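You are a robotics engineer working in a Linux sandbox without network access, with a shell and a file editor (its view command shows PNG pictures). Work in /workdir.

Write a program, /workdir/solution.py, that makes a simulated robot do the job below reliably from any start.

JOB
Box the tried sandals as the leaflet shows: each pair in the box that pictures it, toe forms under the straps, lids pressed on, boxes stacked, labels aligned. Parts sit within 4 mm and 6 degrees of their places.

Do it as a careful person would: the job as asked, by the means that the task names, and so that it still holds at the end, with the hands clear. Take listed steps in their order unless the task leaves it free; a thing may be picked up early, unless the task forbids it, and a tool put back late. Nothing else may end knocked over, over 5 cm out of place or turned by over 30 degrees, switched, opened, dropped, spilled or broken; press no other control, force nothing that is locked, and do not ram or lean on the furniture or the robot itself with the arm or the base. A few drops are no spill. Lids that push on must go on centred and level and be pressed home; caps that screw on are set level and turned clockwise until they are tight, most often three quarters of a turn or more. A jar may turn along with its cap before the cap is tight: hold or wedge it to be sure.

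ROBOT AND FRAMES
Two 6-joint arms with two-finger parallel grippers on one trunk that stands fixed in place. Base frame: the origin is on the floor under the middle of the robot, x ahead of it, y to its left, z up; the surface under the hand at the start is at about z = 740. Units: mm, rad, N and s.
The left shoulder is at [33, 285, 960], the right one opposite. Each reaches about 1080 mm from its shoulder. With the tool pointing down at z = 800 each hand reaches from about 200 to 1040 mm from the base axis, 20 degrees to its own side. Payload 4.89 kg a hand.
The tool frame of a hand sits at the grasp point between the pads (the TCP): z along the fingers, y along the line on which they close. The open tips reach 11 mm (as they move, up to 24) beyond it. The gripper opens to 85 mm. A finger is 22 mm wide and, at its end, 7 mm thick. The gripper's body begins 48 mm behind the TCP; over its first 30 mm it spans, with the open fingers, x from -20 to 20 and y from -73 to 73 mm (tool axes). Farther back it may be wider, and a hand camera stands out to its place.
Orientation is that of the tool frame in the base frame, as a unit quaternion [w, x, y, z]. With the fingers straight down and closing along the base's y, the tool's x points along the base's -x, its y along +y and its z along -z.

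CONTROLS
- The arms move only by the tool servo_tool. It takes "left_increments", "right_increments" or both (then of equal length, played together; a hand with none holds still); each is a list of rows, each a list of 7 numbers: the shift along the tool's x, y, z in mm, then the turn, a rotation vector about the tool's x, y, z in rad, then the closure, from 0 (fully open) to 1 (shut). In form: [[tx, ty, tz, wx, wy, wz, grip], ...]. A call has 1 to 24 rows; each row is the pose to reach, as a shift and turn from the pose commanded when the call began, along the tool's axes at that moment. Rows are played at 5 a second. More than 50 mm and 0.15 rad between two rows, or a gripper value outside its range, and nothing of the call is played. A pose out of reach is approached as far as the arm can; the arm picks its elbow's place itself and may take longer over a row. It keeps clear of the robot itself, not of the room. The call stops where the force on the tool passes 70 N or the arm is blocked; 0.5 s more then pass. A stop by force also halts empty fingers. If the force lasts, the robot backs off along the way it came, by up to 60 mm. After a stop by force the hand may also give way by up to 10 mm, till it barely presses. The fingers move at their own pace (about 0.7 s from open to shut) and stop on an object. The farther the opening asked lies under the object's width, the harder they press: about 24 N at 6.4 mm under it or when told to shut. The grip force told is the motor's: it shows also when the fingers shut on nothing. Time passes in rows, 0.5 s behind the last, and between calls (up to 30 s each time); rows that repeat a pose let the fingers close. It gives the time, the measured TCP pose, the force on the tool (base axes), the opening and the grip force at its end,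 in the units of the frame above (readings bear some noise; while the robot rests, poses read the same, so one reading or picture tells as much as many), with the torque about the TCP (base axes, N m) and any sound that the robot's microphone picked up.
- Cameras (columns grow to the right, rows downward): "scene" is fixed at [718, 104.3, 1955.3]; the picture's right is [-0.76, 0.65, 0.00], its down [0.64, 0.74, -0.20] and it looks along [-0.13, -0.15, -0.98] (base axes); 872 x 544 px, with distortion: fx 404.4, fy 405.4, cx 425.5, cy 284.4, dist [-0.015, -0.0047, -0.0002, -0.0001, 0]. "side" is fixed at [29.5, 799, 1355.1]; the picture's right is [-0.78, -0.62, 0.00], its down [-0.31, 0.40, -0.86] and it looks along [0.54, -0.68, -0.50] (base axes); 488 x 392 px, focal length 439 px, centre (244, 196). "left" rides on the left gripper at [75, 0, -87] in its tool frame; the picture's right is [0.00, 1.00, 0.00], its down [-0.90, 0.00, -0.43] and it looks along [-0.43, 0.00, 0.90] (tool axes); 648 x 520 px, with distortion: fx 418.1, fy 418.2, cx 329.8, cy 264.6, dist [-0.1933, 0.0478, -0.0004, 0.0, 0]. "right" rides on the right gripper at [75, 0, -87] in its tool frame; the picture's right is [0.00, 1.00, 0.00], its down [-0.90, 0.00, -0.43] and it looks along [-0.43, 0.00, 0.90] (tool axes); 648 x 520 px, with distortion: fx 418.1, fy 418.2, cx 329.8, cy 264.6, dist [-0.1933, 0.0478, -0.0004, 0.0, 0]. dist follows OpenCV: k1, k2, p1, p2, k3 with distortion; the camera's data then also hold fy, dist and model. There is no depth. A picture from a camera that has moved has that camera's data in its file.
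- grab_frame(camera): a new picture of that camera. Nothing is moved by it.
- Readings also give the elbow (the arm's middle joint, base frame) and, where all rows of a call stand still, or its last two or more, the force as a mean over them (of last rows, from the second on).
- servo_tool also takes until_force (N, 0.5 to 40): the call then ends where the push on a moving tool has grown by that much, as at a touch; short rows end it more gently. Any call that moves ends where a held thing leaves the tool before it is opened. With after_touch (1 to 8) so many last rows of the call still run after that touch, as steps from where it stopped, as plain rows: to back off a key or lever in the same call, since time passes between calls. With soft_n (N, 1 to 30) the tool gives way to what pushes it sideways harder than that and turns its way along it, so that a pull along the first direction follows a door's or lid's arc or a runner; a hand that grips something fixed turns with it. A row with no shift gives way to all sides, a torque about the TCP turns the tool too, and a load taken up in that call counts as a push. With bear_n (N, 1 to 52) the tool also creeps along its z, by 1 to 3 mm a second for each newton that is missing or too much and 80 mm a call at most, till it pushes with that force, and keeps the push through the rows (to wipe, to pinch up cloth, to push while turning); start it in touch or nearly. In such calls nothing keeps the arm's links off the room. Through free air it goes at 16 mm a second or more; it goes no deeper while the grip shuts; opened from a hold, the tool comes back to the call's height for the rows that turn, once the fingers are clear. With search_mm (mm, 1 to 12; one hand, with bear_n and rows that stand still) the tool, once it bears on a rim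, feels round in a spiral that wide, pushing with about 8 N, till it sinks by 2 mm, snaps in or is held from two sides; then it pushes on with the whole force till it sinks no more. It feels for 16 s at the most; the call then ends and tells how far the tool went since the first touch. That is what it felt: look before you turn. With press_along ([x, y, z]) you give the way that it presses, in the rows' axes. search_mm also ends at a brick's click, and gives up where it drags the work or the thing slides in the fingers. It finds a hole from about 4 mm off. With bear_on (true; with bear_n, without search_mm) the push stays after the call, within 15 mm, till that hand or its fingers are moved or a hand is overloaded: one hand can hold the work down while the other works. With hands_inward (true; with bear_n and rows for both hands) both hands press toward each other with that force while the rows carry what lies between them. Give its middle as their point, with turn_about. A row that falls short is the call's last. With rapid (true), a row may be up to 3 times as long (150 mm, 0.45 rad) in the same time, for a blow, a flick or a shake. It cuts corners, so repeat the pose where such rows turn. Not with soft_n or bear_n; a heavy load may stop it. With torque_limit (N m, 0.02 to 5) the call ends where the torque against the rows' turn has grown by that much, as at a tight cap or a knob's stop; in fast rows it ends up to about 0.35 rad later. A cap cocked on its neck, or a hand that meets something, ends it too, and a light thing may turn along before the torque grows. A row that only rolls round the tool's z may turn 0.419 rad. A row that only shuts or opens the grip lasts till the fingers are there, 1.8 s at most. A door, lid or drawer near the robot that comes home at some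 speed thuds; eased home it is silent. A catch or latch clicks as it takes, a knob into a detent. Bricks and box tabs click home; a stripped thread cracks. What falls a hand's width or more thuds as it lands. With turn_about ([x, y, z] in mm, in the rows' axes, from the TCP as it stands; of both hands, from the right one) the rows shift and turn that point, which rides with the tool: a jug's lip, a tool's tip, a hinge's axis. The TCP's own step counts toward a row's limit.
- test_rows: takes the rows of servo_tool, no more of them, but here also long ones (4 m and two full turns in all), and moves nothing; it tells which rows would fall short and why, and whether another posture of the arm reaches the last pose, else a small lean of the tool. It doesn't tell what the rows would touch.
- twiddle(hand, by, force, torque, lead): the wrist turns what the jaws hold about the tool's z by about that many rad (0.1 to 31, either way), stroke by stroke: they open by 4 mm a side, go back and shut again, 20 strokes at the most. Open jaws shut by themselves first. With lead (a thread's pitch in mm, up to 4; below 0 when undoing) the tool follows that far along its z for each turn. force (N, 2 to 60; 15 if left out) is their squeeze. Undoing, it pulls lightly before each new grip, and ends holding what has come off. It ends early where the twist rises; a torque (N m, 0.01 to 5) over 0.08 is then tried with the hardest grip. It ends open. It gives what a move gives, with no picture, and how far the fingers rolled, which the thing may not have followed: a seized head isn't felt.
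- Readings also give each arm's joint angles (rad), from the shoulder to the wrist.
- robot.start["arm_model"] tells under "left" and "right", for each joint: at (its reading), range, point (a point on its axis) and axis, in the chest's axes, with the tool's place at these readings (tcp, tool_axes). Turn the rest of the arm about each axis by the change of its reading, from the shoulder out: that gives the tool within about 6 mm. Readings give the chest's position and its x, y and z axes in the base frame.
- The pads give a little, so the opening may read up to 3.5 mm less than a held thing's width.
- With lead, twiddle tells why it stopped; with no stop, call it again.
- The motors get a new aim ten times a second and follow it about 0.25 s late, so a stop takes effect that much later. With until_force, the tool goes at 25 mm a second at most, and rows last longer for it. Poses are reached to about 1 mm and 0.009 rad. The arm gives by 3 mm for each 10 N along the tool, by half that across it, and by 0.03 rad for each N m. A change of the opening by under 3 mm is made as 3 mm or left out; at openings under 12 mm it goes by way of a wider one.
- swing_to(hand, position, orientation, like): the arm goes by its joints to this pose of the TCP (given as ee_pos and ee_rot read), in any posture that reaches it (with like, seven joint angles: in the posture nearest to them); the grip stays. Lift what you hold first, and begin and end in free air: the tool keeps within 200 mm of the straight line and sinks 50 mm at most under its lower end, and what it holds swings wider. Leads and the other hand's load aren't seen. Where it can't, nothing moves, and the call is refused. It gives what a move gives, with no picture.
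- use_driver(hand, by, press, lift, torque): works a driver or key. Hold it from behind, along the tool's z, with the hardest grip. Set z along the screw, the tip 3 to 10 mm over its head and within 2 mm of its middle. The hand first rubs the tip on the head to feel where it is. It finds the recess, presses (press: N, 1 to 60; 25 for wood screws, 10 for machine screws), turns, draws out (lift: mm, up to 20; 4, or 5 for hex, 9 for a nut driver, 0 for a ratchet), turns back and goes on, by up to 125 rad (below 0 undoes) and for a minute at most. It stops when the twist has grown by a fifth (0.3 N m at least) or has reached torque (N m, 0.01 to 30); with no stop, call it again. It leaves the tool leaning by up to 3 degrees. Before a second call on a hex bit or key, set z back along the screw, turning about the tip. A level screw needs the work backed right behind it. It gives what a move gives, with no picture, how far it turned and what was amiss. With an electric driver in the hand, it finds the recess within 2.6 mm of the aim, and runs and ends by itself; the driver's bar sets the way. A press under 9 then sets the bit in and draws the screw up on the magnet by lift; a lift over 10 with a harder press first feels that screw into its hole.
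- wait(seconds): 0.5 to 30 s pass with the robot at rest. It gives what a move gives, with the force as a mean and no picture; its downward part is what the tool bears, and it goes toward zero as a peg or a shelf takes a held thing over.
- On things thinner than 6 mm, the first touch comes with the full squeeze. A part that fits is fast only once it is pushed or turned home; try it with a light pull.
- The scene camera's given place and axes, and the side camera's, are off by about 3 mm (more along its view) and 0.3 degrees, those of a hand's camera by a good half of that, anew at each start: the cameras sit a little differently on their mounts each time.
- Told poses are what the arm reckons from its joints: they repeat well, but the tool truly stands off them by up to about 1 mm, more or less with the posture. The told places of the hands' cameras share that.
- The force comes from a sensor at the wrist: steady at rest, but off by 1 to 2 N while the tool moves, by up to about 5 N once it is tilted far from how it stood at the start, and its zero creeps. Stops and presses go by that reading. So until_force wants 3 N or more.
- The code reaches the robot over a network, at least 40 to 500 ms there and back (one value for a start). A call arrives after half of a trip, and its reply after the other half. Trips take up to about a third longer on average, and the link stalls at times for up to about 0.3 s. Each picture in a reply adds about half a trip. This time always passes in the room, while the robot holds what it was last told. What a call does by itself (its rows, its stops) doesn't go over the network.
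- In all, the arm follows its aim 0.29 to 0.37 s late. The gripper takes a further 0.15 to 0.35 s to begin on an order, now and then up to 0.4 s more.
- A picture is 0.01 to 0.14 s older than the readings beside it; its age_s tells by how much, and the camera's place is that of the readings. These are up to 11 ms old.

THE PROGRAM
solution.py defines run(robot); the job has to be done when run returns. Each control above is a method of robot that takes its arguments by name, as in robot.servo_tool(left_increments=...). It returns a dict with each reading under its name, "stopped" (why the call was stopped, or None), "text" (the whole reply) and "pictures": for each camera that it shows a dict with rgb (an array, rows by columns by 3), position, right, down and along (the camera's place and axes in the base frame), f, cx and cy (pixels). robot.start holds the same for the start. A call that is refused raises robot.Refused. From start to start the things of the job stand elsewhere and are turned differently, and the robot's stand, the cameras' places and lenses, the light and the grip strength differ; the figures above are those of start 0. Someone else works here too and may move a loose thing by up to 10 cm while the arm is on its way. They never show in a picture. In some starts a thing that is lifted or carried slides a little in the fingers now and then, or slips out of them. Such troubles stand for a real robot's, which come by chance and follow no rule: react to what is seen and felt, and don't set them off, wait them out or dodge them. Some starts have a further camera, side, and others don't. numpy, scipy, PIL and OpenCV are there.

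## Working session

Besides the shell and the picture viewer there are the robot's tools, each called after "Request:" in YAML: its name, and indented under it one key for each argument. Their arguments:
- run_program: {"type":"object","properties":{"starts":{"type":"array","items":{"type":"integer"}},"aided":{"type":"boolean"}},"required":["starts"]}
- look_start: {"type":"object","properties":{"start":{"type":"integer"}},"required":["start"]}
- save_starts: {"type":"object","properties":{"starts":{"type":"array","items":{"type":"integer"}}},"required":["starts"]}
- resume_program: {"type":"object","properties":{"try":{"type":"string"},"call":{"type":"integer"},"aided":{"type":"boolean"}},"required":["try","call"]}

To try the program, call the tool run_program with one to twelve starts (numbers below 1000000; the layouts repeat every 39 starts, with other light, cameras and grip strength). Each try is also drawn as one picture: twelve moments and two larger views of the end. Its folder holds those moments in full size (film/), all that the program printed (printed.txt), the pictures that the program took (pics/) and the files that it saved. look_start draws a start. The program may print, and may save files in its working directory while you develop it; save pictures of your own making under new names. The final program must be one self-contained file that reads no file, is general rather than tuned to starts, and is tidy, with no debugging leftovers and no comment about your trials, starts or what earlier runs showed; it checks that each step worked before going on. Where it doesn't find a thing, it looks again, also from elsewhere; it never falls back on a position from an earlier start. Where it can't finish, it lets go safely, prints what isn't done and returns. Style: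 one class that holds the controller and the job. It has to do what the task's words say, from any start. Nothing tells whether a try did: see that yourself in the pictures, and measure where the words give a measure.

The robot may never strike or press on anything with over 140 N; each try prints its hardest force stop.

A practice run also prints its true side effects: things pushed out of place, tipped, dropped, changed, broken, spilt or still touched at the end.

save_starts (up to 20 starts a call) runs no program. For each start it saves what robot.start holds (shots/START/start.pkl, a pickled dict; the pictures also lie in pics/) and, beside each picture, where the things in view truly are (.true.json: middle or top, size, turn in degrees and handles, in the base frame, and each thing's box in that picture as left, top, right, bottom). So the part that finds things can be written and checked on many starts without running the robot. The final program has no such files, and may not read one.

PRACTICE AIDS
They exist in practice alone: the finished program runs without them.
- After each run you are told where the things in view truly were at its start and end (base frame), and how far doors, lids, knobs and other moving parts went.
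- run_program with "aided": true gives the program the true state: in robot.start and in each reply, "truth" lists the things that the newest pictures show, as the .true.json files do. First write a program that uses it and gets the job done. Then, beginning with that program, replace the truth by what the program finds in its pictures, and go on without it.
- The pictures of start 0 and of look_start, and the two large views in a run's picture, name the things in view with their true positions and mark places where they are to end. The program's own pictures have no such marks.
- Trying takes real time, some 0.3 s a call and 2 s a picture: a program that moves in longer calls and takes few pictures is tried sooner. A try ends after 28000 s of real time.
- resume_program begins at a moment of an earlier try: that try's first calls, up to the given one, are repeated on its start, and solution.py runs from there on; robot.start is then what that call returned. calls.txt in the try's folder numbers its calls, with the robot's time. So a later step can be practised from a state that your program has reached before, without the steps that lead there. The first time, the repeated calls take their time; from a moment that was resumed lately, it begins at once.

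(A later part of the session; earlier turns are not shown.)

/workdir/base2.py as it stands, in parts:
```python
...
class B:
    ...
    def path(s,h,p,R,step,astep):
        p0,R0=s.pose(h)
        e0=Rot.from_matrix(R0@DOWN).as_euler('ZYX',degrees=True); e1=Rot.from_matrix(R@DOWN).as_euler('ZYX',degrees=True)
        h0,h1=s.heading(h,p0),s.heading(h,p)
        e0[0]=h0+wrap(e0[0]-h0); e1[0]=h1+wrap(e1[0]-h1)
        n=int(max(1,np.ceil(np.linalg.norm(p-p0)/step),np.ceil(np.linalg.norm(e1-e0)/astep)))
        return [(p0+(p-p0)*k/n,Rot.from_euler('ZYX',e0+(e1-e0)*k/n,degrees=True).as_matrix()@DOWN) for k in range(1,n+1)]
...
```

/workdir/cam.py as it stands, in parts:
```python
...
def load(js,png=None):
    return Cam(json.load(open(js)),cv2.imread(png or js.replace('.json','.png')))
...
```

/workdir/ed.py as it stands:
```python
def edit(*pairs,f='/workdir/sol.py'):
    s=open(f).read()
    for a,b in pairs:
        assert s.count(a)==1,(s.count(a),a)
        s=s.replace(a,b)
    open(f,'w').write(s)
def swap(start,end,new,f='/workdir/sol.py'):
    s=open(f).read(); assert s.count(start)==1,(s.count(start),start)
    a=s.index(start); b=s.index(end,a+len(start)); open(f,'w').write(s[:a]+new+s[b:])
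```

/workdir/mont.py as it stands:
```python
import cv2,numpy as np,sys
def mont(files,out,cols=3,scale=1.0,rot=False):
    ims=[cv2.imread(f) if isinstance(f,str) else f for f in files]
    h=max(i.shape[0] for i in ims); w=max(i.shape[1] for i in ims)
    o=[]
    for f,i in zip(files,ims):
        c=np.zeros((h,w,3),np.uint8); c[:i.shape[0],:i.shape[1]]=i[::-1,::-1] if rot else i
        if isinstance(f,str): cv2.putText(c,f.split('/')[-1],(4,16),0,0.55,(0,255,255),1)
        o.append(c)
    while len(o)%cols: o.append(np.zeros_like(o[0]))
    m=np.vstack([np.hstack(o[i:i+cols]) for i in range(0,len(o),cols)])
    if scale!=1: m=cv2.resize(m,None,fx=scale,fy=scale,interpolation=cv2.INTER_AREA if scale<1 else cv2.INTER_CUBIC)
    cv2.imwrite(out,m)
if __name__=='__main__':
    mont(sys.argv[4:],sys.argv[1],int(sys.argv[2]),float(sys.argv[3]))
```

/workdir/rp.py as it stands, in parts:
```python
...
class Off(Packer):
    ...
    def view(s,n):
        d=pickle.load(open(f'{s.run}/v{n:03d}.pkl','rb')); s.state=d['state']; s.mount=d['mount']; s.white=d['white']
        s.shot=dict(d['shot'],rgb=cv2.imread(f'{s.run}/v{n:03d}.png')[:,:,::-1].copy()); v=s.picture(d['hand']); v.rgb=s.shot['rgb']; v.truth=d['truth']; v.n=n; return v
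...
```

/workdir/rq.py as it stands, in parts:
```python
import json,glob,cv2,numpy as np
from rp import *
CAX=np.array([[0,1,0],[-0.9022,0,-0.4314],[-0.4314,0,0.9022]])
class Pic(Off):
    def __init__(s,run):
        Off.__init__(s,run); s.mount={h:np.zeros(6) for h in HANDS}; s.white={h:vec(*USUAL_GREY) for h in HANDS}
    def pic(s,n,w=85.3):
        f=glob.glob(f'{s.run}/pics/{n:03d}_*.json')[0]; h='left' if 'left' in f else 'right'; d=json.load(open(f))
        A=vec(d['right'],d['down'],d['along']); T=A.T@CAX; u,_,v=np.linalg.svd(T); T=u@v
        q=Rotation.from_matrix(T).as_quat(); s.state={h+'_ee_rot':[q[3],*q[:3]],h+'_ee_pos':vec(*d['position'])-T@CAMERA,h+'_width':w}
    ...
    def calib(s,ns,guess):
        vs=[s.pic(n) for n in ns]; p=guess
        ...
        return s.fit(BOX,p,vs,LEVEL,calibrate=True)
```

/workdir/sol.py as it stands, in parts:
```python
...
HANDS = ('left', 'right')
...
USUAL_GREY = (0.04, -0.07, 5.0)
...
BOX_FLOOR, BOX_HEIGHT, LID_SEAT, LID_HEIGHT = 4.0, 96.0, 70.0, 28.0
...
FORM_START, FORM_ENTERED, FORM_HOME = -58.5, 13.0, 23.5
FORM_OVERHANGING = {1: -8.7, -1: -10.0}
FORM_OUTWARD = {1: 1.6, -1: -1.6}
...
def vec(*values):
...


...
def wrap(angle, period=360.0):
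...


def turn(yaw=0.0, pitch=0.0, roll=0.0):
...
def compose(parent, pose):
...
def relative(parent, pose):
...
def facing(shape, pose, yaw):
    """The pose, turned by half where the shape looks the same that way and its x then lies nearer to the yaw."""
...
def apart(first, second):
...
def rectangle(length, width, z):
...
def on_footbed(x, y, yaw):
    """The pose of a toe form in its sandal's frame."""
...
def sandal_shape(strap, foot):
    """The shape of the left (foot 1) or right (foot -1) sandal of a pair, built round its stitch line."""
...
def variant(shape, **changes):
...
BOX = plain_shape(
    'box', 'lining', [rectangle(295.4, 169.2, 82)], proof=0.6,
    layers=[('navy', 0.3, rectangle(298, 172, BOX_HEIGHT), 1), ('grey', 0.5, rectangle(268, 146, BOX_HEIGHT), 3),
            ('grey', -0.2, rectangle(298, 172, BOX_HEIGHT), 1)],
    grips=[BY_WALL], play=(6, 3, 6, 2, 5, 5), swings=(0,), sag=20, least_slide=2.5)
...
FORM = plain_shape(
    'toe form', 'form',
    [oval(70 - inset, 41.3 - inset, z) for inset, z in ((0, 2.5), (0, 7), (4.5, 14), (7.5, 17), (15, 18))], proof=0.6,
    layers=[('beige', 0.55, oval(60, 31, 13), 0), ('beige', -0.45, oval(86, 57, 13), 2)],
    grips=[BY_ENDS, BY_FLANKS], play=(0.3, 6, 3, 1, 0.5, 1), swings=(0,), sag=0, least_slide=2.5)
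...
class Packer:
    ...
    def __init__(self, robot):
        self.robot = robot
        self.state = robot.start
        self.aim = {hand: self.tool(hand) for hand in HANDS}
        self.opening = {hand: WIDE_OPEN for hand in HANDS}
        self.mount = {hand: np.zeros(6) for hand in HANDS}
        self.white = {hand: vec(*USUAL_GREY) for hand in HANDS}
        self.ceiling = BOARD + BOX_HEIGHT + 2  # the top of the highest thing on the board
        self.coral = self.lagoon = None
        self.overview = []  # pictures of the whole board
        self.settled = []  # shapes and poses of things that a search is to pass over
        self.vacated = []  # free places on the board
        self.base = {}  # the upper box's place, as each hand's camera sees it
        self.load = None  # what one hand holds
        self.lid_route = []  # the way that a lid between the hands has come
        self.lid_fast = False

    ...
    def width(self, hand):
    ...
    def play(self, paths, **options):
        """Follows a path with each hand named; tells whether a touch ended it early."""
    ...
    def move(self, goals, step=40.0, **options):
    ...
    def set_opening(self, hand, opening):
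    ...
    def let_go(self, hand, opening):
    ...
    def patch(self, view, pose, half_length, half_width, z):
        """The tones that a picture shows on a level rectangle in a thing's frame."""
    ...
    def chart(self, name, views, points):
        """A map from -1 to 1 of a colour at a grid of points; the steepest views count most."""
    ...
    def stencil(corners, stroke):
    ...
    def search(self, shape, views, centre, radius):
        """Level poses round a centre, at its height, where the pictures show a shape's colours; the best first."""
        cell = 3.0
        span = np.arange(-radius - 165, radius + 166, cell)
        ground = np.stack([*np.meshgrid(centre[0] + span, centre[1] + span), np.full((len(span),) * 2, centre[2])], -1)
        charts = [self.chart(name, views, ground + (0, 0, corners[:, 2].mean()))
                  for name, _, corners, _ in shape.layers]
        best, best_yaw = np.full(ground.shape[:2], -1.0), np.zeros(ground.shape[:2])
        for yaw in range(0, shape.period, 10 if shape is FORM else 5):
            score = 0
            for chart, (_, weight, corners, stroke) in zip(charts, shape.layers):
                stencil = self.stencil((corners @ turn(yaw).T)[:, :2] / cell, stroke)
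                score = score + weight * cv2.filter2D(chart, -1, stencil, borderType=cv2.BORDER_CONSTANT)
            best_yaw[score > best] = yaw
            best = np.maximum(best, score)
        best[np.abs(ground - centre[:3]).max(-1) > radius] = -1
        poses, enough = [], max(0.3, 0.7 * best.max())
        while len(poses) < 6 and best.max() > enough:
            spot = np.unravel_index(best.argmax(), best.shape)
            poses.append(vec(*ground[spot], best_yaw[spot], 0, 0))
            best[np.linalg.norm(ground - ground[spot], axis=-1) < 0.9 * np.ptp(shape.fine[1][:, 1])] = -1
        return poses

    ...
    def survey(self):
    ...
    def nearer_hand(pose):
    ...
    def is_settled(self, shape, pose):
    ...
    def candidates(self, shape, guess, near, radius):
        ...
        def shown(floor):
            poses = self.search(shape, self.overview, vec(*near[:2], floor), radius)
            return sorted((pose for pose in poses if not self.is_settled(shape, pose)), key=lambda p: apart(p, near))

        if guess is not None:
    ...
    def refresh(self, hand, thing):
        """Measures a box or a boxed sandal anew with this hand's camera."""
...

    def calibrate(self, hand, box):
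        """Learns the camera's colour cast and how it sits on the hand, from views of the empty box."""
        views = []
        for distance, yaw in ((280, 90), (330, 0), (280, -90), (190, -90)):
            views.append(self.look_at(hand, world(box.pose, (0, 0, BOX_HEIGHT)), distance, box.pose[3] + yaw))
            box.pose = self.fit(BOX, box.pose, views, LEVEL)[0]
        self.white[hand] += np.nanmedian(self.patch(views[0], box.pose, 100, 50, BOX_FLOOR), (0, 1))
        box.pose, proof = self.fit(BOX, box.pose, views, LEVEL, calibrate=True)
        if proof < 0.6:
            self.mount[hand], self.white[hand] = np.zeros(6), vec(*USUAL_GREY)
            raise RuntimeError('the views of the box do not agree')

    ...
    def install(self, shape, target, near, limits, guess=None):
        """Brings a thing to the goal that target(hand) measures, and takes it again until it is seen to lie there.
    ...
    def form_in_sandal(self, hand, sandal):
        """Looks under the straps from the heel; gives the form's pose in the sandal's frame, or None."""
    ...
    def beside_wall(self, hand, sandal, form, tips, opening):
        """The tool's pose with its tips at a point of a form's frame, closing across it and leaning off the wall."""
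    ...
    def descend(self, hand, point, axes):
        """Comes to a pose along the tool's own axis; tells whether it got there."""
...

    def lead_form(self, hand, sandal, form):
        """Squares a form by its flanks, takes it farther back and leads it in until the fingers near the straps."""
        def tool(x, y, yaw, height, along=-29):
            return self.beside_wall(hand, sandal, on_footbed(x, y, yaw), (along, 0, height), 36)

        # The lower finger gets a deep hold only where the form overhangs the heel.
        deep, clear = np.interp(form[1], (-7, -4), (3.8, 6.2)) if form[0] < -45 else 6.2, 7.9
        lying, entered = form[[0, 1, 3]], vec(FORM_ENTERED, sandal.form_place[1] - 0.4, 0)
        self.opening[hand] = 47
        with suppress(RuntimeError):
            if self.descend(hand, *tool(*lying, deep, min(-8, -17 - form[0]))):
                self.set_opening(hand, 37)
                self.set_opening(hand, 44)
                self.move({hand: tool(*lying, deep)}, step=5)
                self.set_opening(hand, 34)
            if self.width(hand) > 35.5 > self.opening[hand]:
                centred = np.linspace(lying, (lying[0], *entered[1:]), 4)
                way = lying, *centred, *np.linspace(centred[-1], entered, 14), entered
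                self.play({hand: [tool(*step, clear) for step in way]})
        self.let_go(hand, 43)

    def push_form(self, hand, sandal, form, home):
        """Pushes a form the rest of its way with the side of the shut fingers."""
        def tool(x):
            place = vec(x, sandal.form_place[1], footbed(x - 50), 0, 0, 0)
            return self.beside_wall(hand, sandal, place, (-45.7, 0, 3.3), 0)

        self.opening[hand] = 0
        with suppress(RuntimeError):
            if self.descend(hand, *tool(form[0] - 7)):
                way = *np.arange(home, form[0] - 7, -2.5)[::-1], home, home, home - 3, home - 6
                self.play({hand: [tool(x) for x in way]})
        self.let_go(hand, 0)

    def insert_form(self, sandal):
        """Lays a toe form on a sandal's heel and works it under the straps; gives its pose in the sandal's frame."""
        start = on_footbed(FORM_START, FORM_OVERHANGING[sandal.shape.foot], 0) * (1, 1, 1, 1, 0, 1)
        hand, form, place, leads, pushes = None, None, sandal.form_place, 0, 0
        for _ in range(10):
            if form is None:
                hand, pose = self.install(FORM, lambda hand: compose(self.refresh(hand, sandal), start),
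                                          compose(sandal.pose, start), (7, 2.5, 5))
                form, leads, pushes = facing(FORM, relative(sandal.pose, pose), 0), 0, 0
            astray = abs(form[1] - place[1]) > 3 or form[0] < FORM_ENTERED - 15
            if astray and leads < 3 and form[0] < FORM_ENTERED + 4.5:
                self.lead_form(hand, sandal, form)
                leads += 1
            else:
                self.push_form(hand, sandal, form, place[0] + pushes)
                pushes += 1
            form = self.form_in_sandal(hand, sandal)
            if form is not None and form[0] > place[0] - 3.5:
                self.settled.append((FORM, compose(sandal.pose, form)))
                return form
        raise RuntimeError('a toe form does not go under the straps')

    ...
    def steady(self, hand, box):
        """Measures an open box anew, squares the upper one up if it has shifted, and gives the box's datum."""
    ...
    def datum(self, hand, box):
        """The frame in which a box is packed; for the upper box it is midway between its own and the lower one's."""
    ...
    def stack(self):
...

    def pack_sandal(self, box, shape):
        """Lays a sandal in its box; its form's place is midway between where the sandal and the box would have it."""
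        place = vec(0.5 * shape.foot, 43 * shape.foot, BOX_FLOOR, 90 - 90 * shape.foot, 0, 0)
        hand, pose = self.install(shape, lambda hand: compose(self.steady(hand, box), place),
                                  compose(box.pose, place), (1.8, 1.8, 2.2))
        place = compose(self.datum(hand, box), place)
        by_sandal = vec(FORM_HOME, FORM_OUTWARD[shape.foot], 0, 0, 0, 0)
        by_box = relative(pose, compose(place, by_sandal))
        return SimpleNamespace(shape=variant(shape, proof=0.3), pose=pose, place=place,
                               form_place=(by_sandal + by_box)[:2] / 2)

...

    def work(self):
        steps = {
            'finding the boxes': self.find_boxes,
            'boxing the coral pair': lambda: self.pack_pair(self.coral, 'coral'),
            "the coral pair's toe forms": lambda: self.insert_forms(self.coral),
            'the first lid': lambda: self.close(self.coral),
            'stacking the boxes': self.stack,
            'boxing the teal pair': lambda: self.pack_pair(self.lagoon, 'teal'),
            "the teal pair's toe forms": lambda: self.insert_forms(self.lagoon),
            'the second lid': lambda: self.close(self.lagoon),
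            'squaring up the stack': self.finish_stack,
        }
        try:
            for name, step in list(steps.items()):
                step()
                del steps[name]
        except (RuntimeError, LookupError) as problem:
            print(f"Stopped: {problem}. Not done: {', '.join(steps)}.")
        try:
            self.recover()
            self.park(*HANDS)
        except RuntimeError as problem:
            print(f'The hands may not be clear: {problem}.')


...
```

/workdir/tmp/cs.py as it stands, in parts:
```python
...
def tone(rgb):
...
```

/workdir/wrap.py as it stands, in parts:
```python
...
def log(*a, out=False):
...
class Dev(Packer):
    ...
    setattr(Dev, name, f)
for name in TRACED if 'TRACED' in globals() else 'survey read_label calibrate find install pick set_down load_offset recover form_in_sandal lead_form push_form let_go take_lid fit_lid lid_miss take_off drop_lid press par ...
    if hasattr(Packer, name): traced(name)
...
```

View /workdir/tmp/m.png

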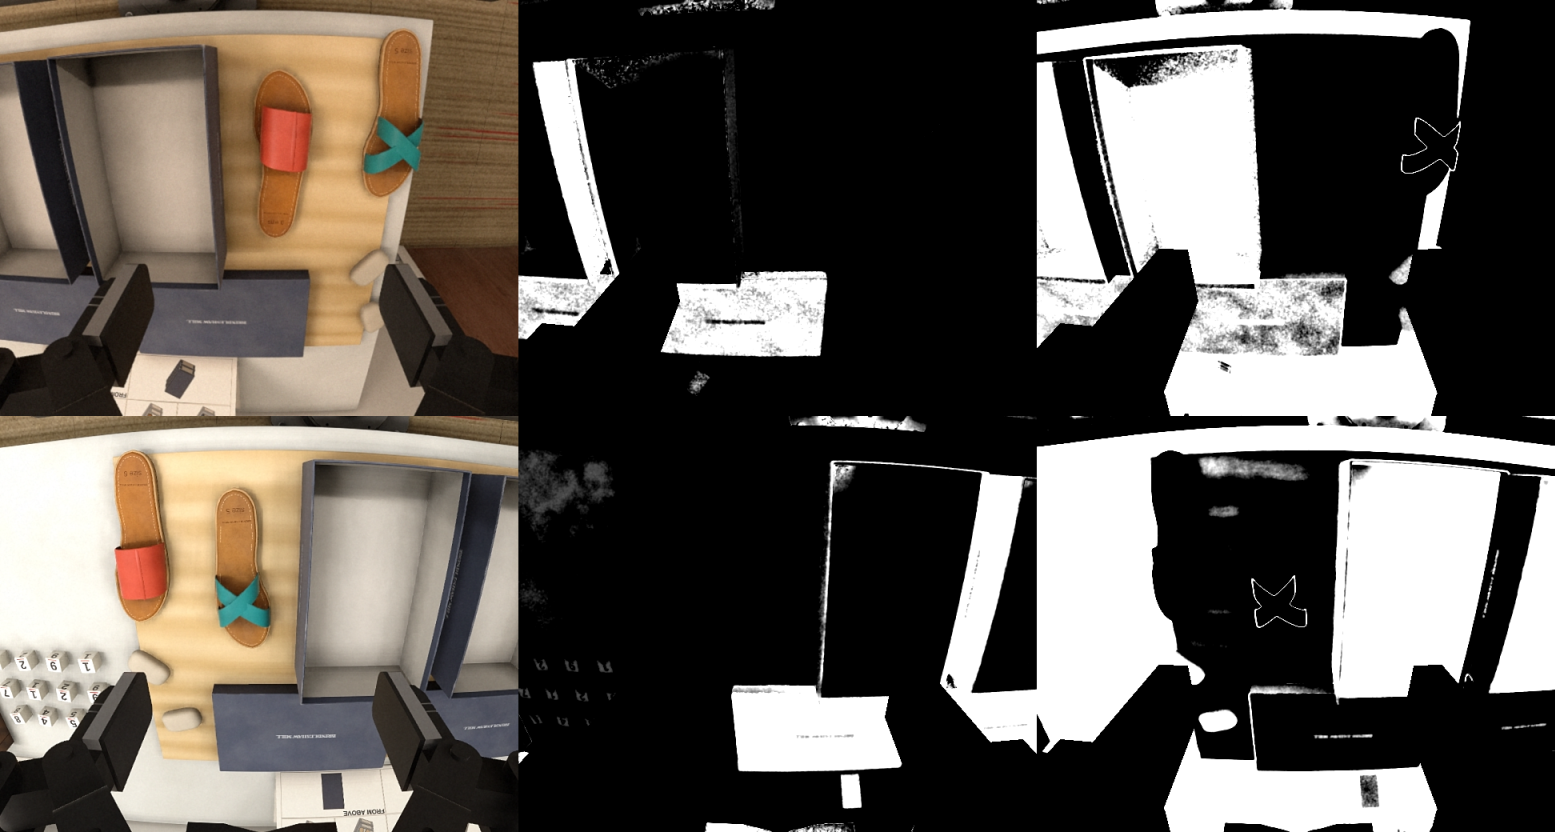

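```bash
cd /workdir && cat > surv.py <<'E'
import sys; sys.path.insert(0,'.')
from rq import *
import json
def truth(layout):
    T={}
    for f in glob.glob(f'shots/{layout}/**/*.true.json',recursive=True):
        j=json.load(open(f)); j=j if isinstance(j,list) else j.get('things',j)
        for t in j:
            if 'sandal box' in t['name']: T[t['name'][:5]]=vec(*(t.get('centre') or t.get('middle'))[:2],749,0,0,0)
    if 'coral' not in T: T['coral']=T['lagoo']+(0,216,0,0,0,0)
    if 'lagoo' not in T: T['lagoo']=T['coral']-(0,216,0,0,0,0)
    return [T['coral'],T['lagoo']]
def surveys():
    seen=set()
    for r in sorted(glob.glob('runs/0[3-9]*'),reverse=True):
        n=int(r.split('start')[1])
        if n in seen: continue
        fs=sorted(f.split('/')[-1] for f in glob.glob(r+'/pics/*.json') if '/000_' not in f and 'true' not in f)[:6]
        if len(fs)<6: continue
        P=[json.load(open(f'{r}/pics/{f}'))['position'] for f in fs]
        if abs(P[0][0]-255)>8 or abs(P[2][0]-485)>8 or abs(P[0][1]-250)>8 or int(fs[0][:3])>4: continue
        seen.add(n); o=Pic(r); yield n,o,[o.pic(int(f[:3])) for f in fs],truth(n%39)
E
cat > tmp/wb2.py <<'E'
import sys; sys.path.insert(0,'.')
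from surv import *
D=[]
for n,o,V,B in surveys():
    for i,h in enumerate(HANDS):
        vs=V[i::2]; t=np.concatenate([o.patch(v,b,100,45,4).reshape(-1,3) for v in vs[:2] for b in B])+USUAL_GREY
        t=t[np.abs(t[:,0]/2-t[:,1]-.09)<.2]; t=t[t[:,2]>4.4]; W=np.nanmedian(t,0)
        A=np.concatenate([v.tone[::4,::4].reshape(-1,3) for v in vs]); A=A[np.isfinite(A[:,0])]
        D.append((n,h,W,A.astype(np.float32)))
pickle.dump(D,open('tmp/D.pkl','wb')); print(len(D))
np.set_printoptions(precision=3)
W=np.array([d[2] for d in D]); print('white',W.mean(0),W.std(0),W.min(0),W.max(0))
def est(A,lo,hi,gmin):
    w=A[:,0]/2-A[:,1]; m=(w>lo)&(w<hi)&(A[:,2]>gmin)&(A[:,2]<5.45); return np.median(A[m],0)
for lo,hi,g in ((-.1,.3,4.5),(-.1,.25,4.8),(-.15,.3,4.8),(-.05,.25,4.3)):
    E=np.array([est(d[3],lo,hi,g) for d in D])-W; print(lo,hi,g,E.mean(0),E.std(0),(E-E.mean(0)).min(0),(E-E.mean(0)).max(0))
E
time python tmp/wb2.py 2>&1 | grep -v Warn
```

```text
104
white [ 0.045 -0.077  5.047] [0.031 0.03  0.114] [-0.057 -0.133  4.729] [0.114 0.002 5.332]
-0.1 0.3 4.5 [-0.002 -0.002  0.034] [0.007 0.005 0.089] [-0.024 -0.01  -0.238] [0.009 0.011 0.198]
-0.1 0.25 4.8 [-0.005  0.     0.089] [0.009 0.005 0.085] [-0.026 -0.01  -0.215] [0.011 0.015 0.185]
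-0.15 0.3 4.8 [-0.005 -0.     0.088] [0.009 0.005 0.085] [-0.026 -0.01  -0.216] [0.011 0.015 0.185]
-0.05 0.25 4.3 [-0.002 -0.002  0.029] [0.007 0.005 0.084] [-0.024 -0.01  -0.202] [0.009 0.011 0.195]
real	0m8.299s
user	0m6.547s
sys	0m0.409s
```

```bash
cd /workdir && cat > tmp/bs.py <<'E'
import sys; sys.path.insert(0,'.')
from surv import *
from multiprocessing import Pool
R=rectangle;H=BOX_HEIGHT
L={'old':BOX.layers,
'A':[('grey',.55,R(268,146,H),3),('grey',-.45,R(322,196,H),2)],
'B':[('navy',.2,R(298,172,H),1),('grey',.5,R(268,146,H),3),('grey',-.3,R(318,192,H),2)],
'C':[('grey',.3,R(260,140,H),0),('grey',.25,R(274,150,H),2),('grey',-.45,R(318,192,H),2)],
'D':[('navy',.15,R(302,176,H),2),('grey',.25,R(260,140,H),0),('grey',.25,R(274,150,H),2),('grey',-.35,R(318,192,H),2)]}
def search(self, layers, views, centre, radius):
    cell = 3.0
    span = np.arange(-radius - 165, radius + 166, cell)
    ground = np.stack([*np.meshgrid(centre[0] + span, centre[1] + span), np.full((len(span),) * 2, centre[2])], -1)
    if not hasattr(self,'C'): self.C={n:self.chart(n, views, ground + (0, 0, H)) for n in ('navy','grey')}
    best, best_yaw = np.full(ground.shape[:2], -1.0), np.zeros(ground.shape[:2])
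    for yaw in range(0, 180, 5):
        score = 0
        for (n, weight, corners, stroke) in layers:
            score = score + weight * cv2.filter2D(self.C[n], -1, self.stencil((corners @ turn(yaw).T)[:, :2] / cell, stroke), borderType=cv2.BORDER_CONSTANT)
        best_yaw[score > best] = yaw; best = np.maximum(best, score)
    best[np.abs(ground - centre[:3]).max(-1) > radius] = -1
    out=[]
    for _ in range(4):
        spot = np.unravel_index(best.argmax(), best.shape); out.append((vec(*ground[spot], best_yaw[spot], 0, 0),best[spot]))
        best[np.linalg.norm(ground - ground[spot], axis=-1) < 152] = -1
    return out
S=list(surveys())
def job(i):
    cv2.setNumThreads(1)
    n,o,V,B=S[i]
    for k,h in enumerate(HANDS):
        A=np.concatenate([v.tone.reshape(-1,3) for v in V[k::2]]); w=A[:,0]/2-A[:,1]
        o.white[h]=np.median(A[(np.abs(w-.1)<.2)&(np.abs(A[:,2]-5)<.5)],0)
    res={}
    for k,l in L.items():
        P=search(o,l,V,vec(450,0,749),700)
        tr=[max([(s,apart(p,b),abs(wrap(p[3],180))) for p,s in P if apart(p,b)<40],default=(0,99,0)) for b in B]
        res[k]=(n,min(t[0] for t in tr),min(t[0] for t in tr)/P[0][1],max(s for p,s in P if min(apart(p,b) for b in B)>=40),max(t[1] for t in tr),max(t[2] for t in tr))
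    return res
import os; print(os.cpu_count())
with Pool(min(8,os.cpu_count())) as p: RES=p.map(job,range(len(S)))
np.set_printoptions(precision=2)
for k in L:
    A=np.array([r[k] for r in RES]); print(k,'true min/med',A[:,1].min().round(2),np.median(A[:,1]).round(2),'ratio min',A[:,2].min().round(2),'false max/med',A[:,3].max().round(2),np.median(A[:,3]).round(2),'dist',A[:,4].max().round(1),np.median(A[:,4]).round(1),'yaw',A[:,5].max(),'worst',A[A[:,1].argsort()[:3],0])
E
time python tmp/bs.py 2>&1 | grep -v Warn
```

```text
2
old true min/med 0.39 0.61 ratio min 0.7 false max/med 0.32 0.3 dist 12.2 5.7 yaw 0.0 worst [84. 86. 32.]
A true min/med 0.64 0.81 ratio min 0.71 false max/med 0.57 0.5 dist 25.1 10.0 yaw 0.0 worst [38. 17. 11.]
B true min/med 0.56 0.67 ratio min 0.75 false max/med 0.33 0.31 dist 21.1 6.0 yaw 0.0 worst [11. 61. 69.]
C true min/med 0.67 0.81 ratio min 0.72 false max/med 0.57 0.52 dist 22.8 9.0 yaw 0.0 worst [31. 38. 58.]
D true min/med 0.55 0.69 ratio min 0.73 false max/med 0.38 0.34 dist 18.1 5.8 yaw 0.0 worst [38. 11. 30.]
real	4m48.906s
user	8m39.116s
sys	0m3.121s
```

```bash
cd /workdir && cat > tmp/e.py <<'E'
import sys; sys.path.insert(0,'.')
from ed import edit, swap
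edit(('''    layers=[('navy', 0.3, rectangle(298, 172, BOX_HEIGHT), 1), ('grey', 0.5, rectangle(268, 146, BOX_HEIGHT), 3),
            ('grey', -0.2, rectangle(298, 172, BOX_HEIGHT), 1)],''','''    layers=[('navy', 0.2, rectangle(298, 172, BOX_HEIGHT), 1), ('grey', 0.5, rectangle(268, 146, BOX_HEIGHT), 3),
            ('grey', -0.3, rectangle(318, 192, BOX_HEIGHT), 2)],'''),
('''        poses, enough = [], max(0.3, 0.7 * best.max())
''','''        poses, enough = [], 0.3
'''),
('''            poses.append(vec(*ground[spot], best_yaw[spot], 0, 0))
''','''            if not self.is_settled(shape, ground[spot]):
                poses.append(vec(*ground[spot], best_yaw[spot], 0, 0))
                enough = max(enough, 0.7 * best[spot])
'''),
('''            poses = self.search(shape, self.overview, vec(*near[:2], floor), radius)
            return sorted((pose for pose in poses if not self.is_settled(shape, pose)), key=lambda p: apart(p, near))
''','''            poses = self.search(shape, self.overview, vec(*near[:2], floor), radius)
            return sorted(poses, key=lambda pose: apart(pose, near))
'''),
('''            self.mount[hand], self.white[hand] = np.zeros(6), vec(*USUAL_GREY)
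''',''),
('''    def calibrate(self, hand, box):
        """Learns the camera's colour cast and how it sits on the hand, from views of the empty box."""
''','''    def balance(self, hand):
        """Takes a first measure of the camera's colour cast from the pale things in the overview."""
        tones = np.vstack([view.tone.reshape(-1, 3) for view in self.overview if view.hand == hand])
        warmth, brightness = (tones - USUAL_GREY) @ vec(0.5, -1, 0), tones[:, 2] - USUAL_GREY[2]
        self.white[hand] = np.median(tones[(np.abs(warmth) < 0.2) & (np.abs(brightness) < 0.5)], 0)

    def calibrate(self, hand, box):
        """Learns the camera's exact colour cast and how it sits on the hand, from views of the empty box."""
'''),
('''            self.settled = []
            self.survey()
''','''            self.settled, self.mount = [], {hand: np.zeros(6) for hand in HANDS}
            self.survey()
            for hand in HANDS:
                self.balance(hand)
'''))
swap('    def lead_form(','    def push_form(','''    def lead_form(self, hand, sandal, form, squaring):
        """Squares a form by its flanks if asked, takes it near its back and leads it in as far as the straps allow."""
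        def tool(x, y, yaw, height, along=-29):
            return self.beside_wall(hand, sandal, on_footbed(x, y, yaw), (along, 0, height), 36)

        # The lower finger gets a deep hold only where the form overhangs the heel. It has little room between the
        # form and the other sandal's strap, so it comes down close to the form.
        deep, clear = np.interp(form[1], (-7, -4), (3.8, 6.2)) if form[0] < -45 else 6.2, 7.9
        lying, entered = form[[0, 1, 3]], vec(FORM_ENTERED, sandal.form_place[1] - 0.4, 0)
        first = min(-8 if squaring else -29, -17 - form[0])
        self.opening[hand] = 44
        with suppress(RuntimeError):
            if self.descend(hand, *tool(*lying + (0, 1.2, 0), deep, first)):
                if squaring:
                    self.opening[hand] = 37
                    self.play({hand: [tool(*lying, deep, first)] * 5})
                    self.set_opening(hand, 43)
                self.move({hand: tool(*lying, deep)}, step=5)
                self.set_opening(hand, 34)
            if self.width(hand) > 35.5 > self.opening[hand]:
                centred = np.linspace(lying, (lying[0], *entered[1:]), 4)
                way = lying, *centred, *np.linspace(centred[-1], entered, 14), entered
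                self.play({hand: [tool(*step, clear) for step in way]})
        self.let_go(hand, 43)

''')
swap('    def insert_form(self','    # Lids','''    def insert_form(self, sandal, hand=None):
        """Lays a toe form on a sandal's heel and works it under the straps; a hand is named to go on with one."""
        def heel(hand):
            return compose(self.refresh(hand, sandal), start)

        start = on_footbed(FORM_START, FORM_OVERHANGING[sandal.shape.foot], 0) * (1, 1, 1, 1, 0, 1)
        place, leads, pushes = sandal.form_place, 0, 0
        for _ in range(12):
            form = self.form_in_sandal(hand, sandal) if hand else None
            if form is None:
                near = compose(sandal.pose, start)
                hand, pose = self.install(FORM, heel, near, (7, 2.5, 5), near if hand else None)
                form, leads, pushes = facing(FORM, relative(sandal.pose, pose), 0), 0, 0
            if form[0] > place[0] - 3.5:
                self.settled.append((FORM, compose(sandal.pose, form)))
                sandal.form = form
                return
            astray = abs(form[1] - place[1]) > 3 or abs(form[3]) > 7
            if form[0] < FORM_ENTERED - 15 or astray and leads < 3 and form[0] < FORM_ENTERED + 4.5:
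                self.lead_form(hand, sandal, form, squaring=leads % 2 == 0)
                leads += 1
            else:
                self.push_form(hand, sandal, form, place[0] + pushes)
                pushes += 1
        raise RuntimeError('a toe form does not go under the straps')

''')
swap('    def pack_sandal(','    def work(','''    def pack_sandal(self, box, sandal):
        """Lays a sandal in its box; its form's place is midway between where the sandal and the box would have it."""
        hand, sandal.pose = self.install(sandal.shape, lambda hand: compose(self.steady(hand, box), sandal.place),
                                         compose(box.pose, sandal.place), (1.8, 1.8, 2.2), sandal.pose)
        by_sandal = vec(FORM_HOME, FORM_OUTWARD[sandal.shape.foot], 0, 0, 0, 0)
        by_box = relative(sandal.pose, compose(compose(self.datum(hand, box), sandal.place), by_sandal))
        sandal.form_place = (by_sandal + by_box)[:2] / 2
        sandal.shape = variant(sandal.shape, proof=0.3)  # a form will hide a part of its outline

    def pack_pair(self, box, strap):
        box.sandals = [SimpleNamespace(shape=sandal_shape(strap, foot), pose=None,
                                       place=vec(0.5 * foot, 43 * foot, BOX_FLOOR, 90 - 90 * foot, 0, 0))
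                       for foot in (1, -1)]
        for sandal in box.sandals:
            self.pack_sandal(box, sandal)

    def insert_forms(self, box):
        for sandal in box.sandals:
            self.insert_form(sandal)
        self.check_pair(box)

    def check_pair(self, box):
        """Lays a sandal anew if the work on the forms has shifted it, and then sees to its form again."""
        hand = self.nearer_hand(box.pose)
        for sandal in box.sandals:
            error = relative(compose(self.steady(hand, box), sandal.place), self.refresh(hand, sandal))
            if np.linalg.norm(error[[0, 1, 3]] / (3.3, 3.3, 4.5)) > 1:
                self.pack_sandal(box, sandal)
                self.insert_form(sandal, hand)
            if apart(sandal.form, sandal.form_place) > 4:
                print(f'The toe form in the {sandal.shape.name} seems to be over 4 mm off its place.')

''')
E
python tmp/e.py; awk 'length>120' sol.py; sed -i 's/stack insert_form put_back/stack insert_form check_pair put_back/' wrap.py; cat > exp19.py <<'E'
MOUNT = {'left': [0.494, -0.286, 6.601, 0.032, 0.1, -0.02], 'right': [-0.184, -1.318, 2.912, 0.023, -0.111, 0.209]}
WHITE = {'left': [0.043, -0.066, 5.139], 'right': [0.021, -0.09, 5.005]}
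def dev(robot):
    d = Dev(robot); d.mount = {h: vec(*MOUNT[h]) for h in HANDS}; d.white = {h: vec(*WHITE[h]) for h in HANDS}
    return d
def run(robot):
    d = dev(robot); h = 'right'; d.ceiling += 98
    box = d.lagoon = SimpleNamespace(shape=BOX, pose=vec(441.5, 153, 847, 0, 0, 0)); d.coral = SimpleNamespace(shape=BOX, pose=vec(440.5, 153.5, 749, 0, 0, 0))
    d.base = {'left': vec(440.5, 153.4, 847, 0, 0, 0), 'right': vec(441, 154.4, 847, 0, 0, 0)}
    box.sandals = [SimpleNamespace(shape=variant(sandal_shape('teal', f), proof=0.3), place=vec(0.5 * f, 43 * f, 4, 90 - 90 * f, 0, 0), form_place=vec(23.5, 1.6 * f), form=vec(23.5, 1.6 * f)) for f in (1, -1)]
    box.sandals[0].pose = vec(441, 197, 851, 1, 0, 0); s = box.sandals[1]
    d.settled.append((FORM, vec(465, 199, 863, 0, 0, 0)))
    def show(): print([(t['name'][:8], t['centre'], t['yaw']) for t in d.reply.get('truth', []) if t['centre'][2] > 830 and t['centre'][0] < 600])
    try:
        if robot.start['time'] < 1050:
            s.pose = vec(442.3, 112.3, 851, -179, 0, 0); d.insert_form(s, h); show()
        else:
            s.pose = vec(410, 122, 851, -172, 0, 0)
        d.check_pair(box); d.refresh('left', box); show()
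    except Exception: log(traceback.format_exc(), out=True)
E
cat sol.py wrap.py exp19.py > solution.py
```

```text
(no output)
```

Request:
resume_program:
  try: "075_start86"
  call: 435
  aided: true

```text
start 86: the program ran to its end; ended at 1136 s after 44 calls; force stops 0; side effects: none; picture: runs/077_start86/film.png
truly, at the start (base frame, mm): coral slide sandal middle [413.0, -340.0, 775.0], turned -3.0 degrees; toe form middle [582.0, 476.0, 758.0], turned 92.0 degrees; coral slide sandal middle [437.0, 320.0, 775.0], turned 177.0 degrees; toe form middle [582.0, -378.0, 758.0], turned -75.0 degrees; lagoon sandal box middle [440.0, -63.0, 797.0], turned -90.0 degrees; teal cross-strap sandal middle [413.0, 430.0, 774.0], turned -177.0 degrees; toe form middle [749.0, 492.0, 756.0], turned 9.0 degrees; teal cross-strap sandal middle [437.0, -230.0, 774.0], turned 3.0 degrees; toe form middle [768.0, -408.0, 756.0], turned 59.0 degrees; navy box lid middle [712.0, 217.0, 763.0], turned 180.0 degrees; navy box lid middle [712.0, -127.0, 763.0], turned 180.0 degrees; coral sandal box middle [440.0, 153.0, 797.0], turned -90.0 degrees; returns board middle [540.0, 45.0, 744.0], turned -90.0 degrees
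truly, at the end (base frame, mm): toe form middle [465.0, 200.0, 872.0], turned 2.0 degrees; lagoon sandal box middle [442.0, 153.0, 895.0], turned -90.0 degrees; teal cross-strap sandal middle [441.0, 197.0, 876.0], turned 1.0 degrees; teal cross-strap sandal middle [442.0, 111.0, 876.0], turned -179.0 degrees; toe form middle [419.0, 111.0, 872.0], turned 4.0 degrees; navy box lid middle [441.0, 153.0, 833.0], turned -90.0 degrees; navy box lid middle [712.0, -127.0, 763.0], turned 180.0 degrees; coral sandal box middle [441.0, 153.0, 797.0], turned -90.0 degrees; returns board middle [540.0, 45.0, 744.0], turned -90.0 degrees; number nine cube middle [580.0, -546.0, 754.0], turned -94.0 degrees; number two cube middle [580.0, -608.0, 754.0], turned -85.0 degrees; number one cube middle [580.0, -484.0, 754.0], turned -88.0 degrees; number nine cube middle [580.0, -670.0, 754.0], turned -90.0 degrees
[('toe form', [465.0, 200.0, 872.0], 2.0), ('lagoon s', [442.0, 153.0, 895.0], -90.0), ('teal cro', [441.0, 197.0, 876.0], 1.0), ('teal cro', [442.0, 111.0, 876.0], -179.0), ('toe form', [419.0, 111.0, 872.0], 4.0), ('navy box', [441.0, 153.0, 833.0], -90.0)]
[('toe form', [465.0, 200.0, 872.0], 2.0), ('lagoon s', [442.0, 153.0, 895.0], -90.0), ('teal cro', [441.0, 197.0, 876.0], 1.0), ('teal cro', [442.0, 111.0, 876.0], -179.0), ('toe form', [419.0, 111.0, 872.0], 4.0), ('navy box', [441.0, 153.0, 833.0], -90.0)]
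```

Request:
resume_program:
  try: "075_start86"
  call: 479
  aided: true

```text
start 86: the program ran to its end; ended at 1272 s after 64 calls; force stops 0; side effects: none; picture: runs/078_start86/film.png
truly, at the start (base frame, mm): coral slide sandal middle [413.0, -340.0, 775.0], turned -3.0 degrees; toe form middle [582.0, 476.0, 758.0], turned 92.0 degrees; coral slide sandal middle [437.0, 320.0, 775.0], turned 177.0 degrees; toe form middle [582.0, -378.0, 758.0], turned -75.0 degrees; lagoon sandal box middle [440.0, -63.0, 797.0], turned -90.0 degrees; teal cross-strap sandal middle [413.0, 430.0, 774.0], turned -177.0 degrees; toe form middle [749.0, 492.0, 756.0], turned 9.0 degrees; teal cross-strap sandal middle [437.0, -230.0, 774.0], turned 3.0 degrees; toe form middle [768.0, -408.0, 756.0], turned 59.0 degrees; navy box lid middle [712.0, 217.0, 763.0], turned 180.0 degrees; navy box lid middle [712.0, -127.0, 763.0], turned 180.0 degrees; coral sandal box middle [440.0, 153.0, 797.0], turned -90.0 degrees; returns board middle [540.0, 45.0, 744.0], turned -90.0 degrees
truly, at the end (base frame, mm): toe form middle [464.0, 202.0, 872.0], turned 2.0 degrees; lagoon sandal box middle [440.0, 155.0, 895.0], turned -90.0 degrees; teal cross-strap sandal middle [439.0, 199.0, 876.0], turned 1.0 degrees; teal cross-strap sandal middle [439.0, 111.0, 876.0], turned 180.0 degrees; toe form middle [408.0, 115.0, 872.0], turned -18.0 degrees; navy box lid middle [440.0, 153.0, 833.0], turned -90.0 degrees; navy box lid middle [712.0, -127.0, 763.0], turned 180.0 degrees; coral sandal box middle [440.0, 153.0, 797.0], turned -90.0 degrees; returns board middle [540.0, 45.0, 744.0], turned -90.0 degrees; number nine cube middle [580.0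, -546.0, 754.0], turned -94.0 degrees; number two cube middle [580.0, -608.0, 754.0], turned -85.0 degrees; number one cube middle [580.0, -484.0, 754.0], turned -88.0 degrees; number nine cube middle [580.0, -670.0, 754.0], turned -90.0 degrees
The toe form in the teal right sandal seems to be over 4 mm off its place.
[('toe form', [464.0, 202.0, 872.0], 2.0), ('lagoon s', [440.0, 155.0, 895.0], -90.0), ('teal cro', [439.0, 199.0, 876.0], 1.0), ('teal cro', [439.0, 111.0, 876.0], 180.0), ('toe form', [408.0, 115.0, 872.0], -18.0), ('navy box', [440.0, 153.0, 833.0], -90.0)]
```

```bash
cd /workdir && for r in 077 078; do echo == $r; grep -v 'fit \|^ \[\|> find\|< find' runs/${r}_start86/log.txt | cut -c1-200; done; python mont.py tmp/m.png 4 0.62 $(ls runs/078_start86/v0*.png | tail -12)
```

```text
== 077
 > insert_form c0 t1016 (teal right sandal, right)
    > form_in_sandal c0 t1016 (right, teal right sandal)
    < form_in_sandal [-58.4 -11.8  15.3   2.    1.3   0. ]
    > lead_form c3 t1026 (right, teal right sandal, [-58.4 -11.8  15.3   2.    1.3   0. ])
       !stop 6 stopped in row 9 (right hand): the force on the tool changed by as much as was asked; the commanded pose now lies on the row's line, as far along as t ('r', [506.7, 131.5, 897.9], [0.1,
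       > let_go c6 t1037 (right, 43) 44.1 0.1 [0.1 0.8 1.1]
    > form_in_sandal c8 t1040 (right, teal right sandal)
    < form_in_sandal [-58.5 -11.7  15.3   2.1   1.3   0. ]
    > lead_form c11 t1048 (right, teal right sandal, [-58.5 -11.7  15.3   2.1   1.3   0. ])
       > let_go c17 t1067 (right, 43) 37.7 9.8 [0.4 0.3 1.3]
    > form_in_sandal c19 t1070 (right, teal right sandal)
    < form_in_sandal [12.9 -2.  12.9  0.5  2.   0. ]
    > push_form c22 t1078 (right, teal right sandal, [12.9 -2.  12.9  0.5  2.   0. ], 23.5)
       > let_go c26 t1093 (right, 0) 0.0 26.0 [0.2 0.9 1.7]
    > form_in_sandal c27 t1095 (right, teal right sandal)
    < form_in_sandal [22.3 -1.5 12.5  0.1  2.   0. ]
 > check_pair c30 t1103 (box)
       !short 32 right [ 330. -560. 1080.] [ 330.5 -559.  1082.7] [0.3 0.2 1. ]
    > square_up c34 t1115 (left, box, [440.5 153.4 847.    0.    0.    0. ], 3.5)
    > square_up c40 t1130 (left, box, [440.5 153.4 847.    0.    0.    0. ], 3.5)
== 078
 > check_pair c0 t1144 (box)
    > square_up c4 t1157 (left, box, [440.5 153.4 847.    0.    0.    0. ], 3.5)
    > square_up c16 t1189 (left, box, [440.5 153.4 847.    0.    0.    0. ], 3.5)
    > install c18 t1191 (teal right sandal, [439.8 112.8 851.  180.   -0.   -0. ], (1.8, 1.8, 2.2), [ 407.2  126.7  851.  -174.5    0.     0. ])
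       > square_up c22 t1196 (left, box, [440.5 153.4 847.    0.    0.    0. ], 3.5)
       > pick c22 t1196 (left, teal right sandal, grip91, [ 407.2  126.8  851.  -174.5    0.     0. ], v6, [ 407.2  126.8  851.  -174.5    0.     0. ])
          > load_offset c27 t1206 ()
          < load_offset [-1.9  0.9 -0.7 -0.4  0.3  0.5]
       < pick True
       < pick w 38.3 [3.5 0.1 5.9] grasp [31.3 -3.3 52.6 91.6  0.8  0. ]
       > set_down c28 t1206 ([440.  111.5 851.  180.    0.    0. ])
          > load_offset c29 t1210 ()
          < load_offset [ 0.5 -0.5 -0.   0.6 -0.   0.2]
          > load_offset c32 t1217 ()
          < load_offset [ 0.5  0.2 -0.6  0.6 -0.2  0.3]
          > let_go c35 t1220 (left, 56.4) 37.7 31.1 [ 1.  -1.1  0. ]
       > square_up c41 t1229 (left, box, [440.5 153.4 847.    0.    0.    0. ], 3.5)
       > pick c41 t1229 (left, teal right sandal, grip91, [437.1 111.7 851.  180.    0.    0. ], v12, [ 407.2  126.8  851.  -174.5    0.     0. ])
          !short 46 left [406.9 114.4 899.8] [407.9 114.6 902.6] [ 2.5 -0.8  7.9]
          > load_offset c46 t1240 ()
          < load_offset [-1.2  1.2 -0.9  0.4  0.7  0.8]
       < pick True
       < pick w 38.0 [ 2.5 -0.8  7.9] grasp [29.9 -3.7 53.  90.5  1.  -0.7]
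       > set_down c47 t1240 ([441.  111.6 851.  180.    0.   -0. ])
          > load_offset c48 t1243 ()
          < load_offset [-0.1 -0.4 -0.6  0.1 -0.3  0.3]
          > load_offset c51 t1250 ()
          < load_offset [-0.2 -0.2  1.3 -0.1 -0.1 -0.6]
          > let_go c54 t1254 (left, 56.4) 37.7 28.9 [ 2.4 -0.1 -1.3]
       > square_up c60 t1262 (left, box, [440.5 153.4 847.    0.    0.    0. ], 3.5)
    < install (left, [438.8 111.7 851.  179.5   0.    0. ])
    > insert_form c60 t1262 (teal right sandal, left)
       > form_in_sandal c60 t1262 (left, teal right sandal)
       < form_in_sandal [30.4  0.8 12.5 -0.5  1.2 -0. ]
```

View /workdir/tmp/m.png

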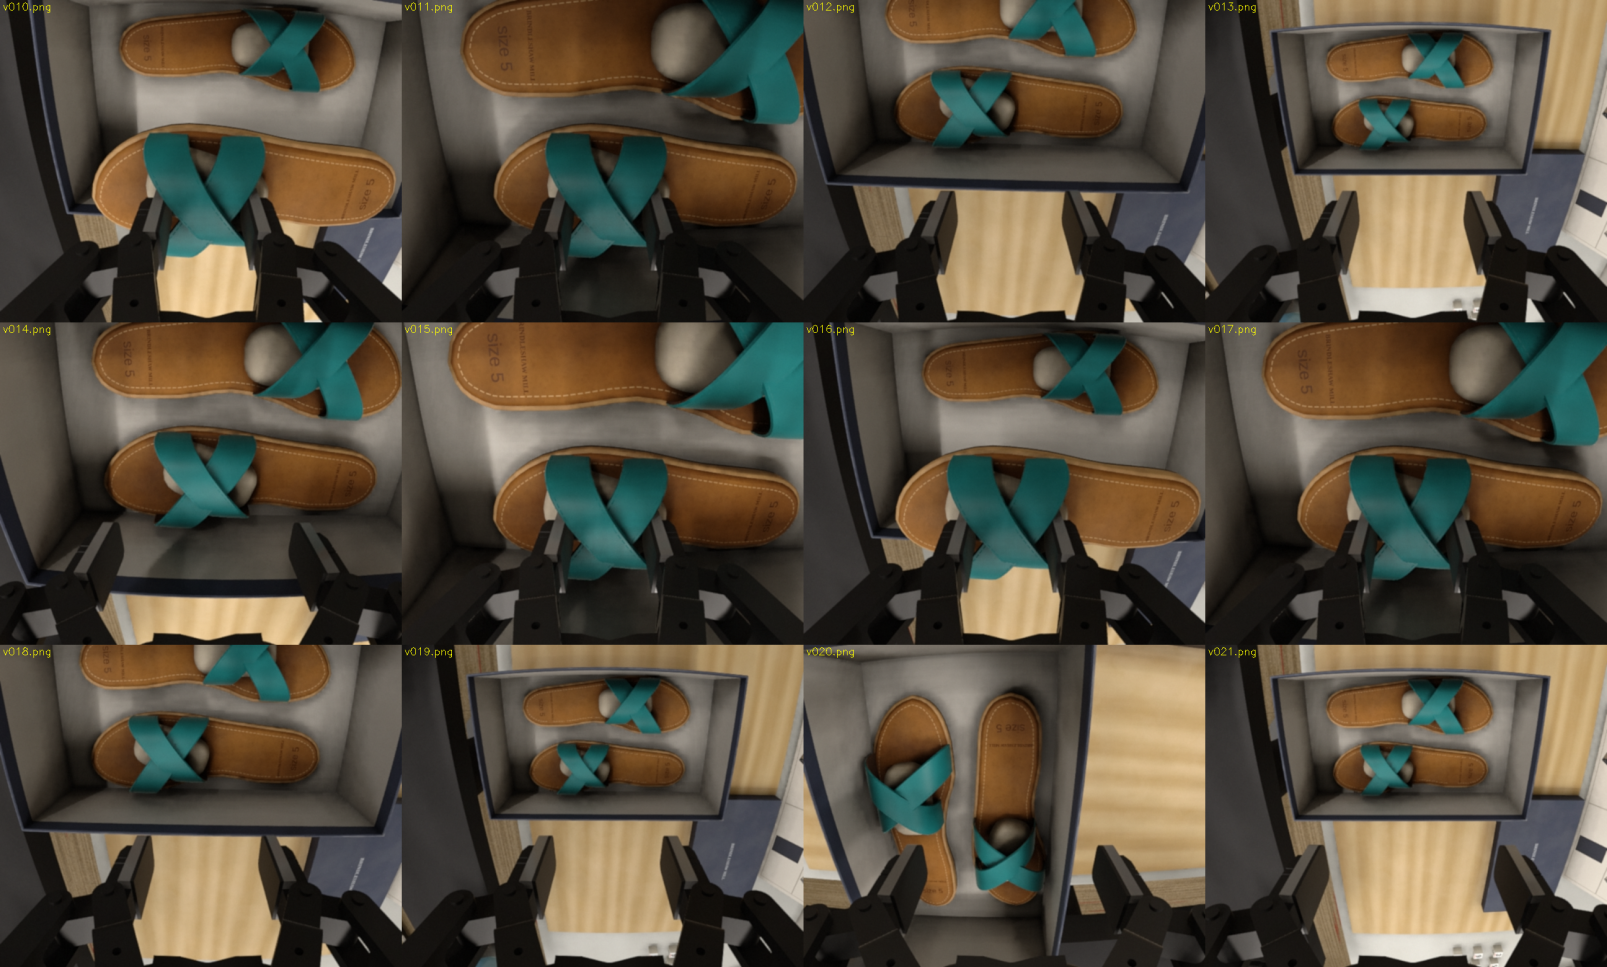

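```bash
cd /workdir; cat leads.py; python leads.py runs/06[45]* runs/068* runs/071* 2>&1 | tail -30 | cut -c1-220
```

```text
# leads.py run... : how the sandal moves in each lead and push, and where the form is read afterwards
import re,sys,numpy as np
def arr(l): return [np.array(x.replace(',',' ').split(),float) for x in re.findall(r'\[([-0-9., e]*)\]',l)]
def rel(a,b):
    t=np.radians(a[3]); d=b-a; return np.array([d[0]*np.cos(t)+d[1]*np.sin(t),-d[0]*np.sin(t)+d[1]*np.cos(t),(d[3]+180)%360-180])
R={}
for run in sys.argv[1:]:
    S=None; act=None
    for l in open(f'runs/{run}/log.txt'):
        if ' fit ' in l and 'sandal' in l: S=arr(l)[2]
        if '> lead_form' in l or '> push_form' in l:
            w=l.split('(')[1].replace(',','').split(); act=[l.split()[1][:4],w[1]+w[2],w[0],S,arr(l)[0]]
        if '> let_go' in l and act and len(act)==5: act.append(float(l.split(')')[-1].split()[0]))
        if '< form_in_sandal' in l and act:
            R.setdefault((act[0],act[1]),[]).append([*act[4][[0,1,3]],act[5],*rel(act[3],S),*arr(l)[0][[0,1,3]],act[2]=='left']); act=None
np.set_printoptions(precision=1,suppress=True,linewidth=200)
print('from x y yaw | width | sandal dx dy dyaw | to x y yaw | left')
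for k in sorted(R):
    a=np.array(R[k]); print(k,len(a),'mean',a.mean(0),'sd',a.std(0))
a=np.array(R['lead','coralright']); print(a[a[:,1].argsort()])
Traceback (most recent call last):
  File "/workdir/leads.py", line 9, in <module>
    for l in open(f'runs/{run}/log.txt'):
             ~~~~^^^^^^^^^^^^^^^^^^^^^^^
FileNotFoundError: [Errno 2] No such file or directory: 'runs/runs/064_start39/log.txt'
```

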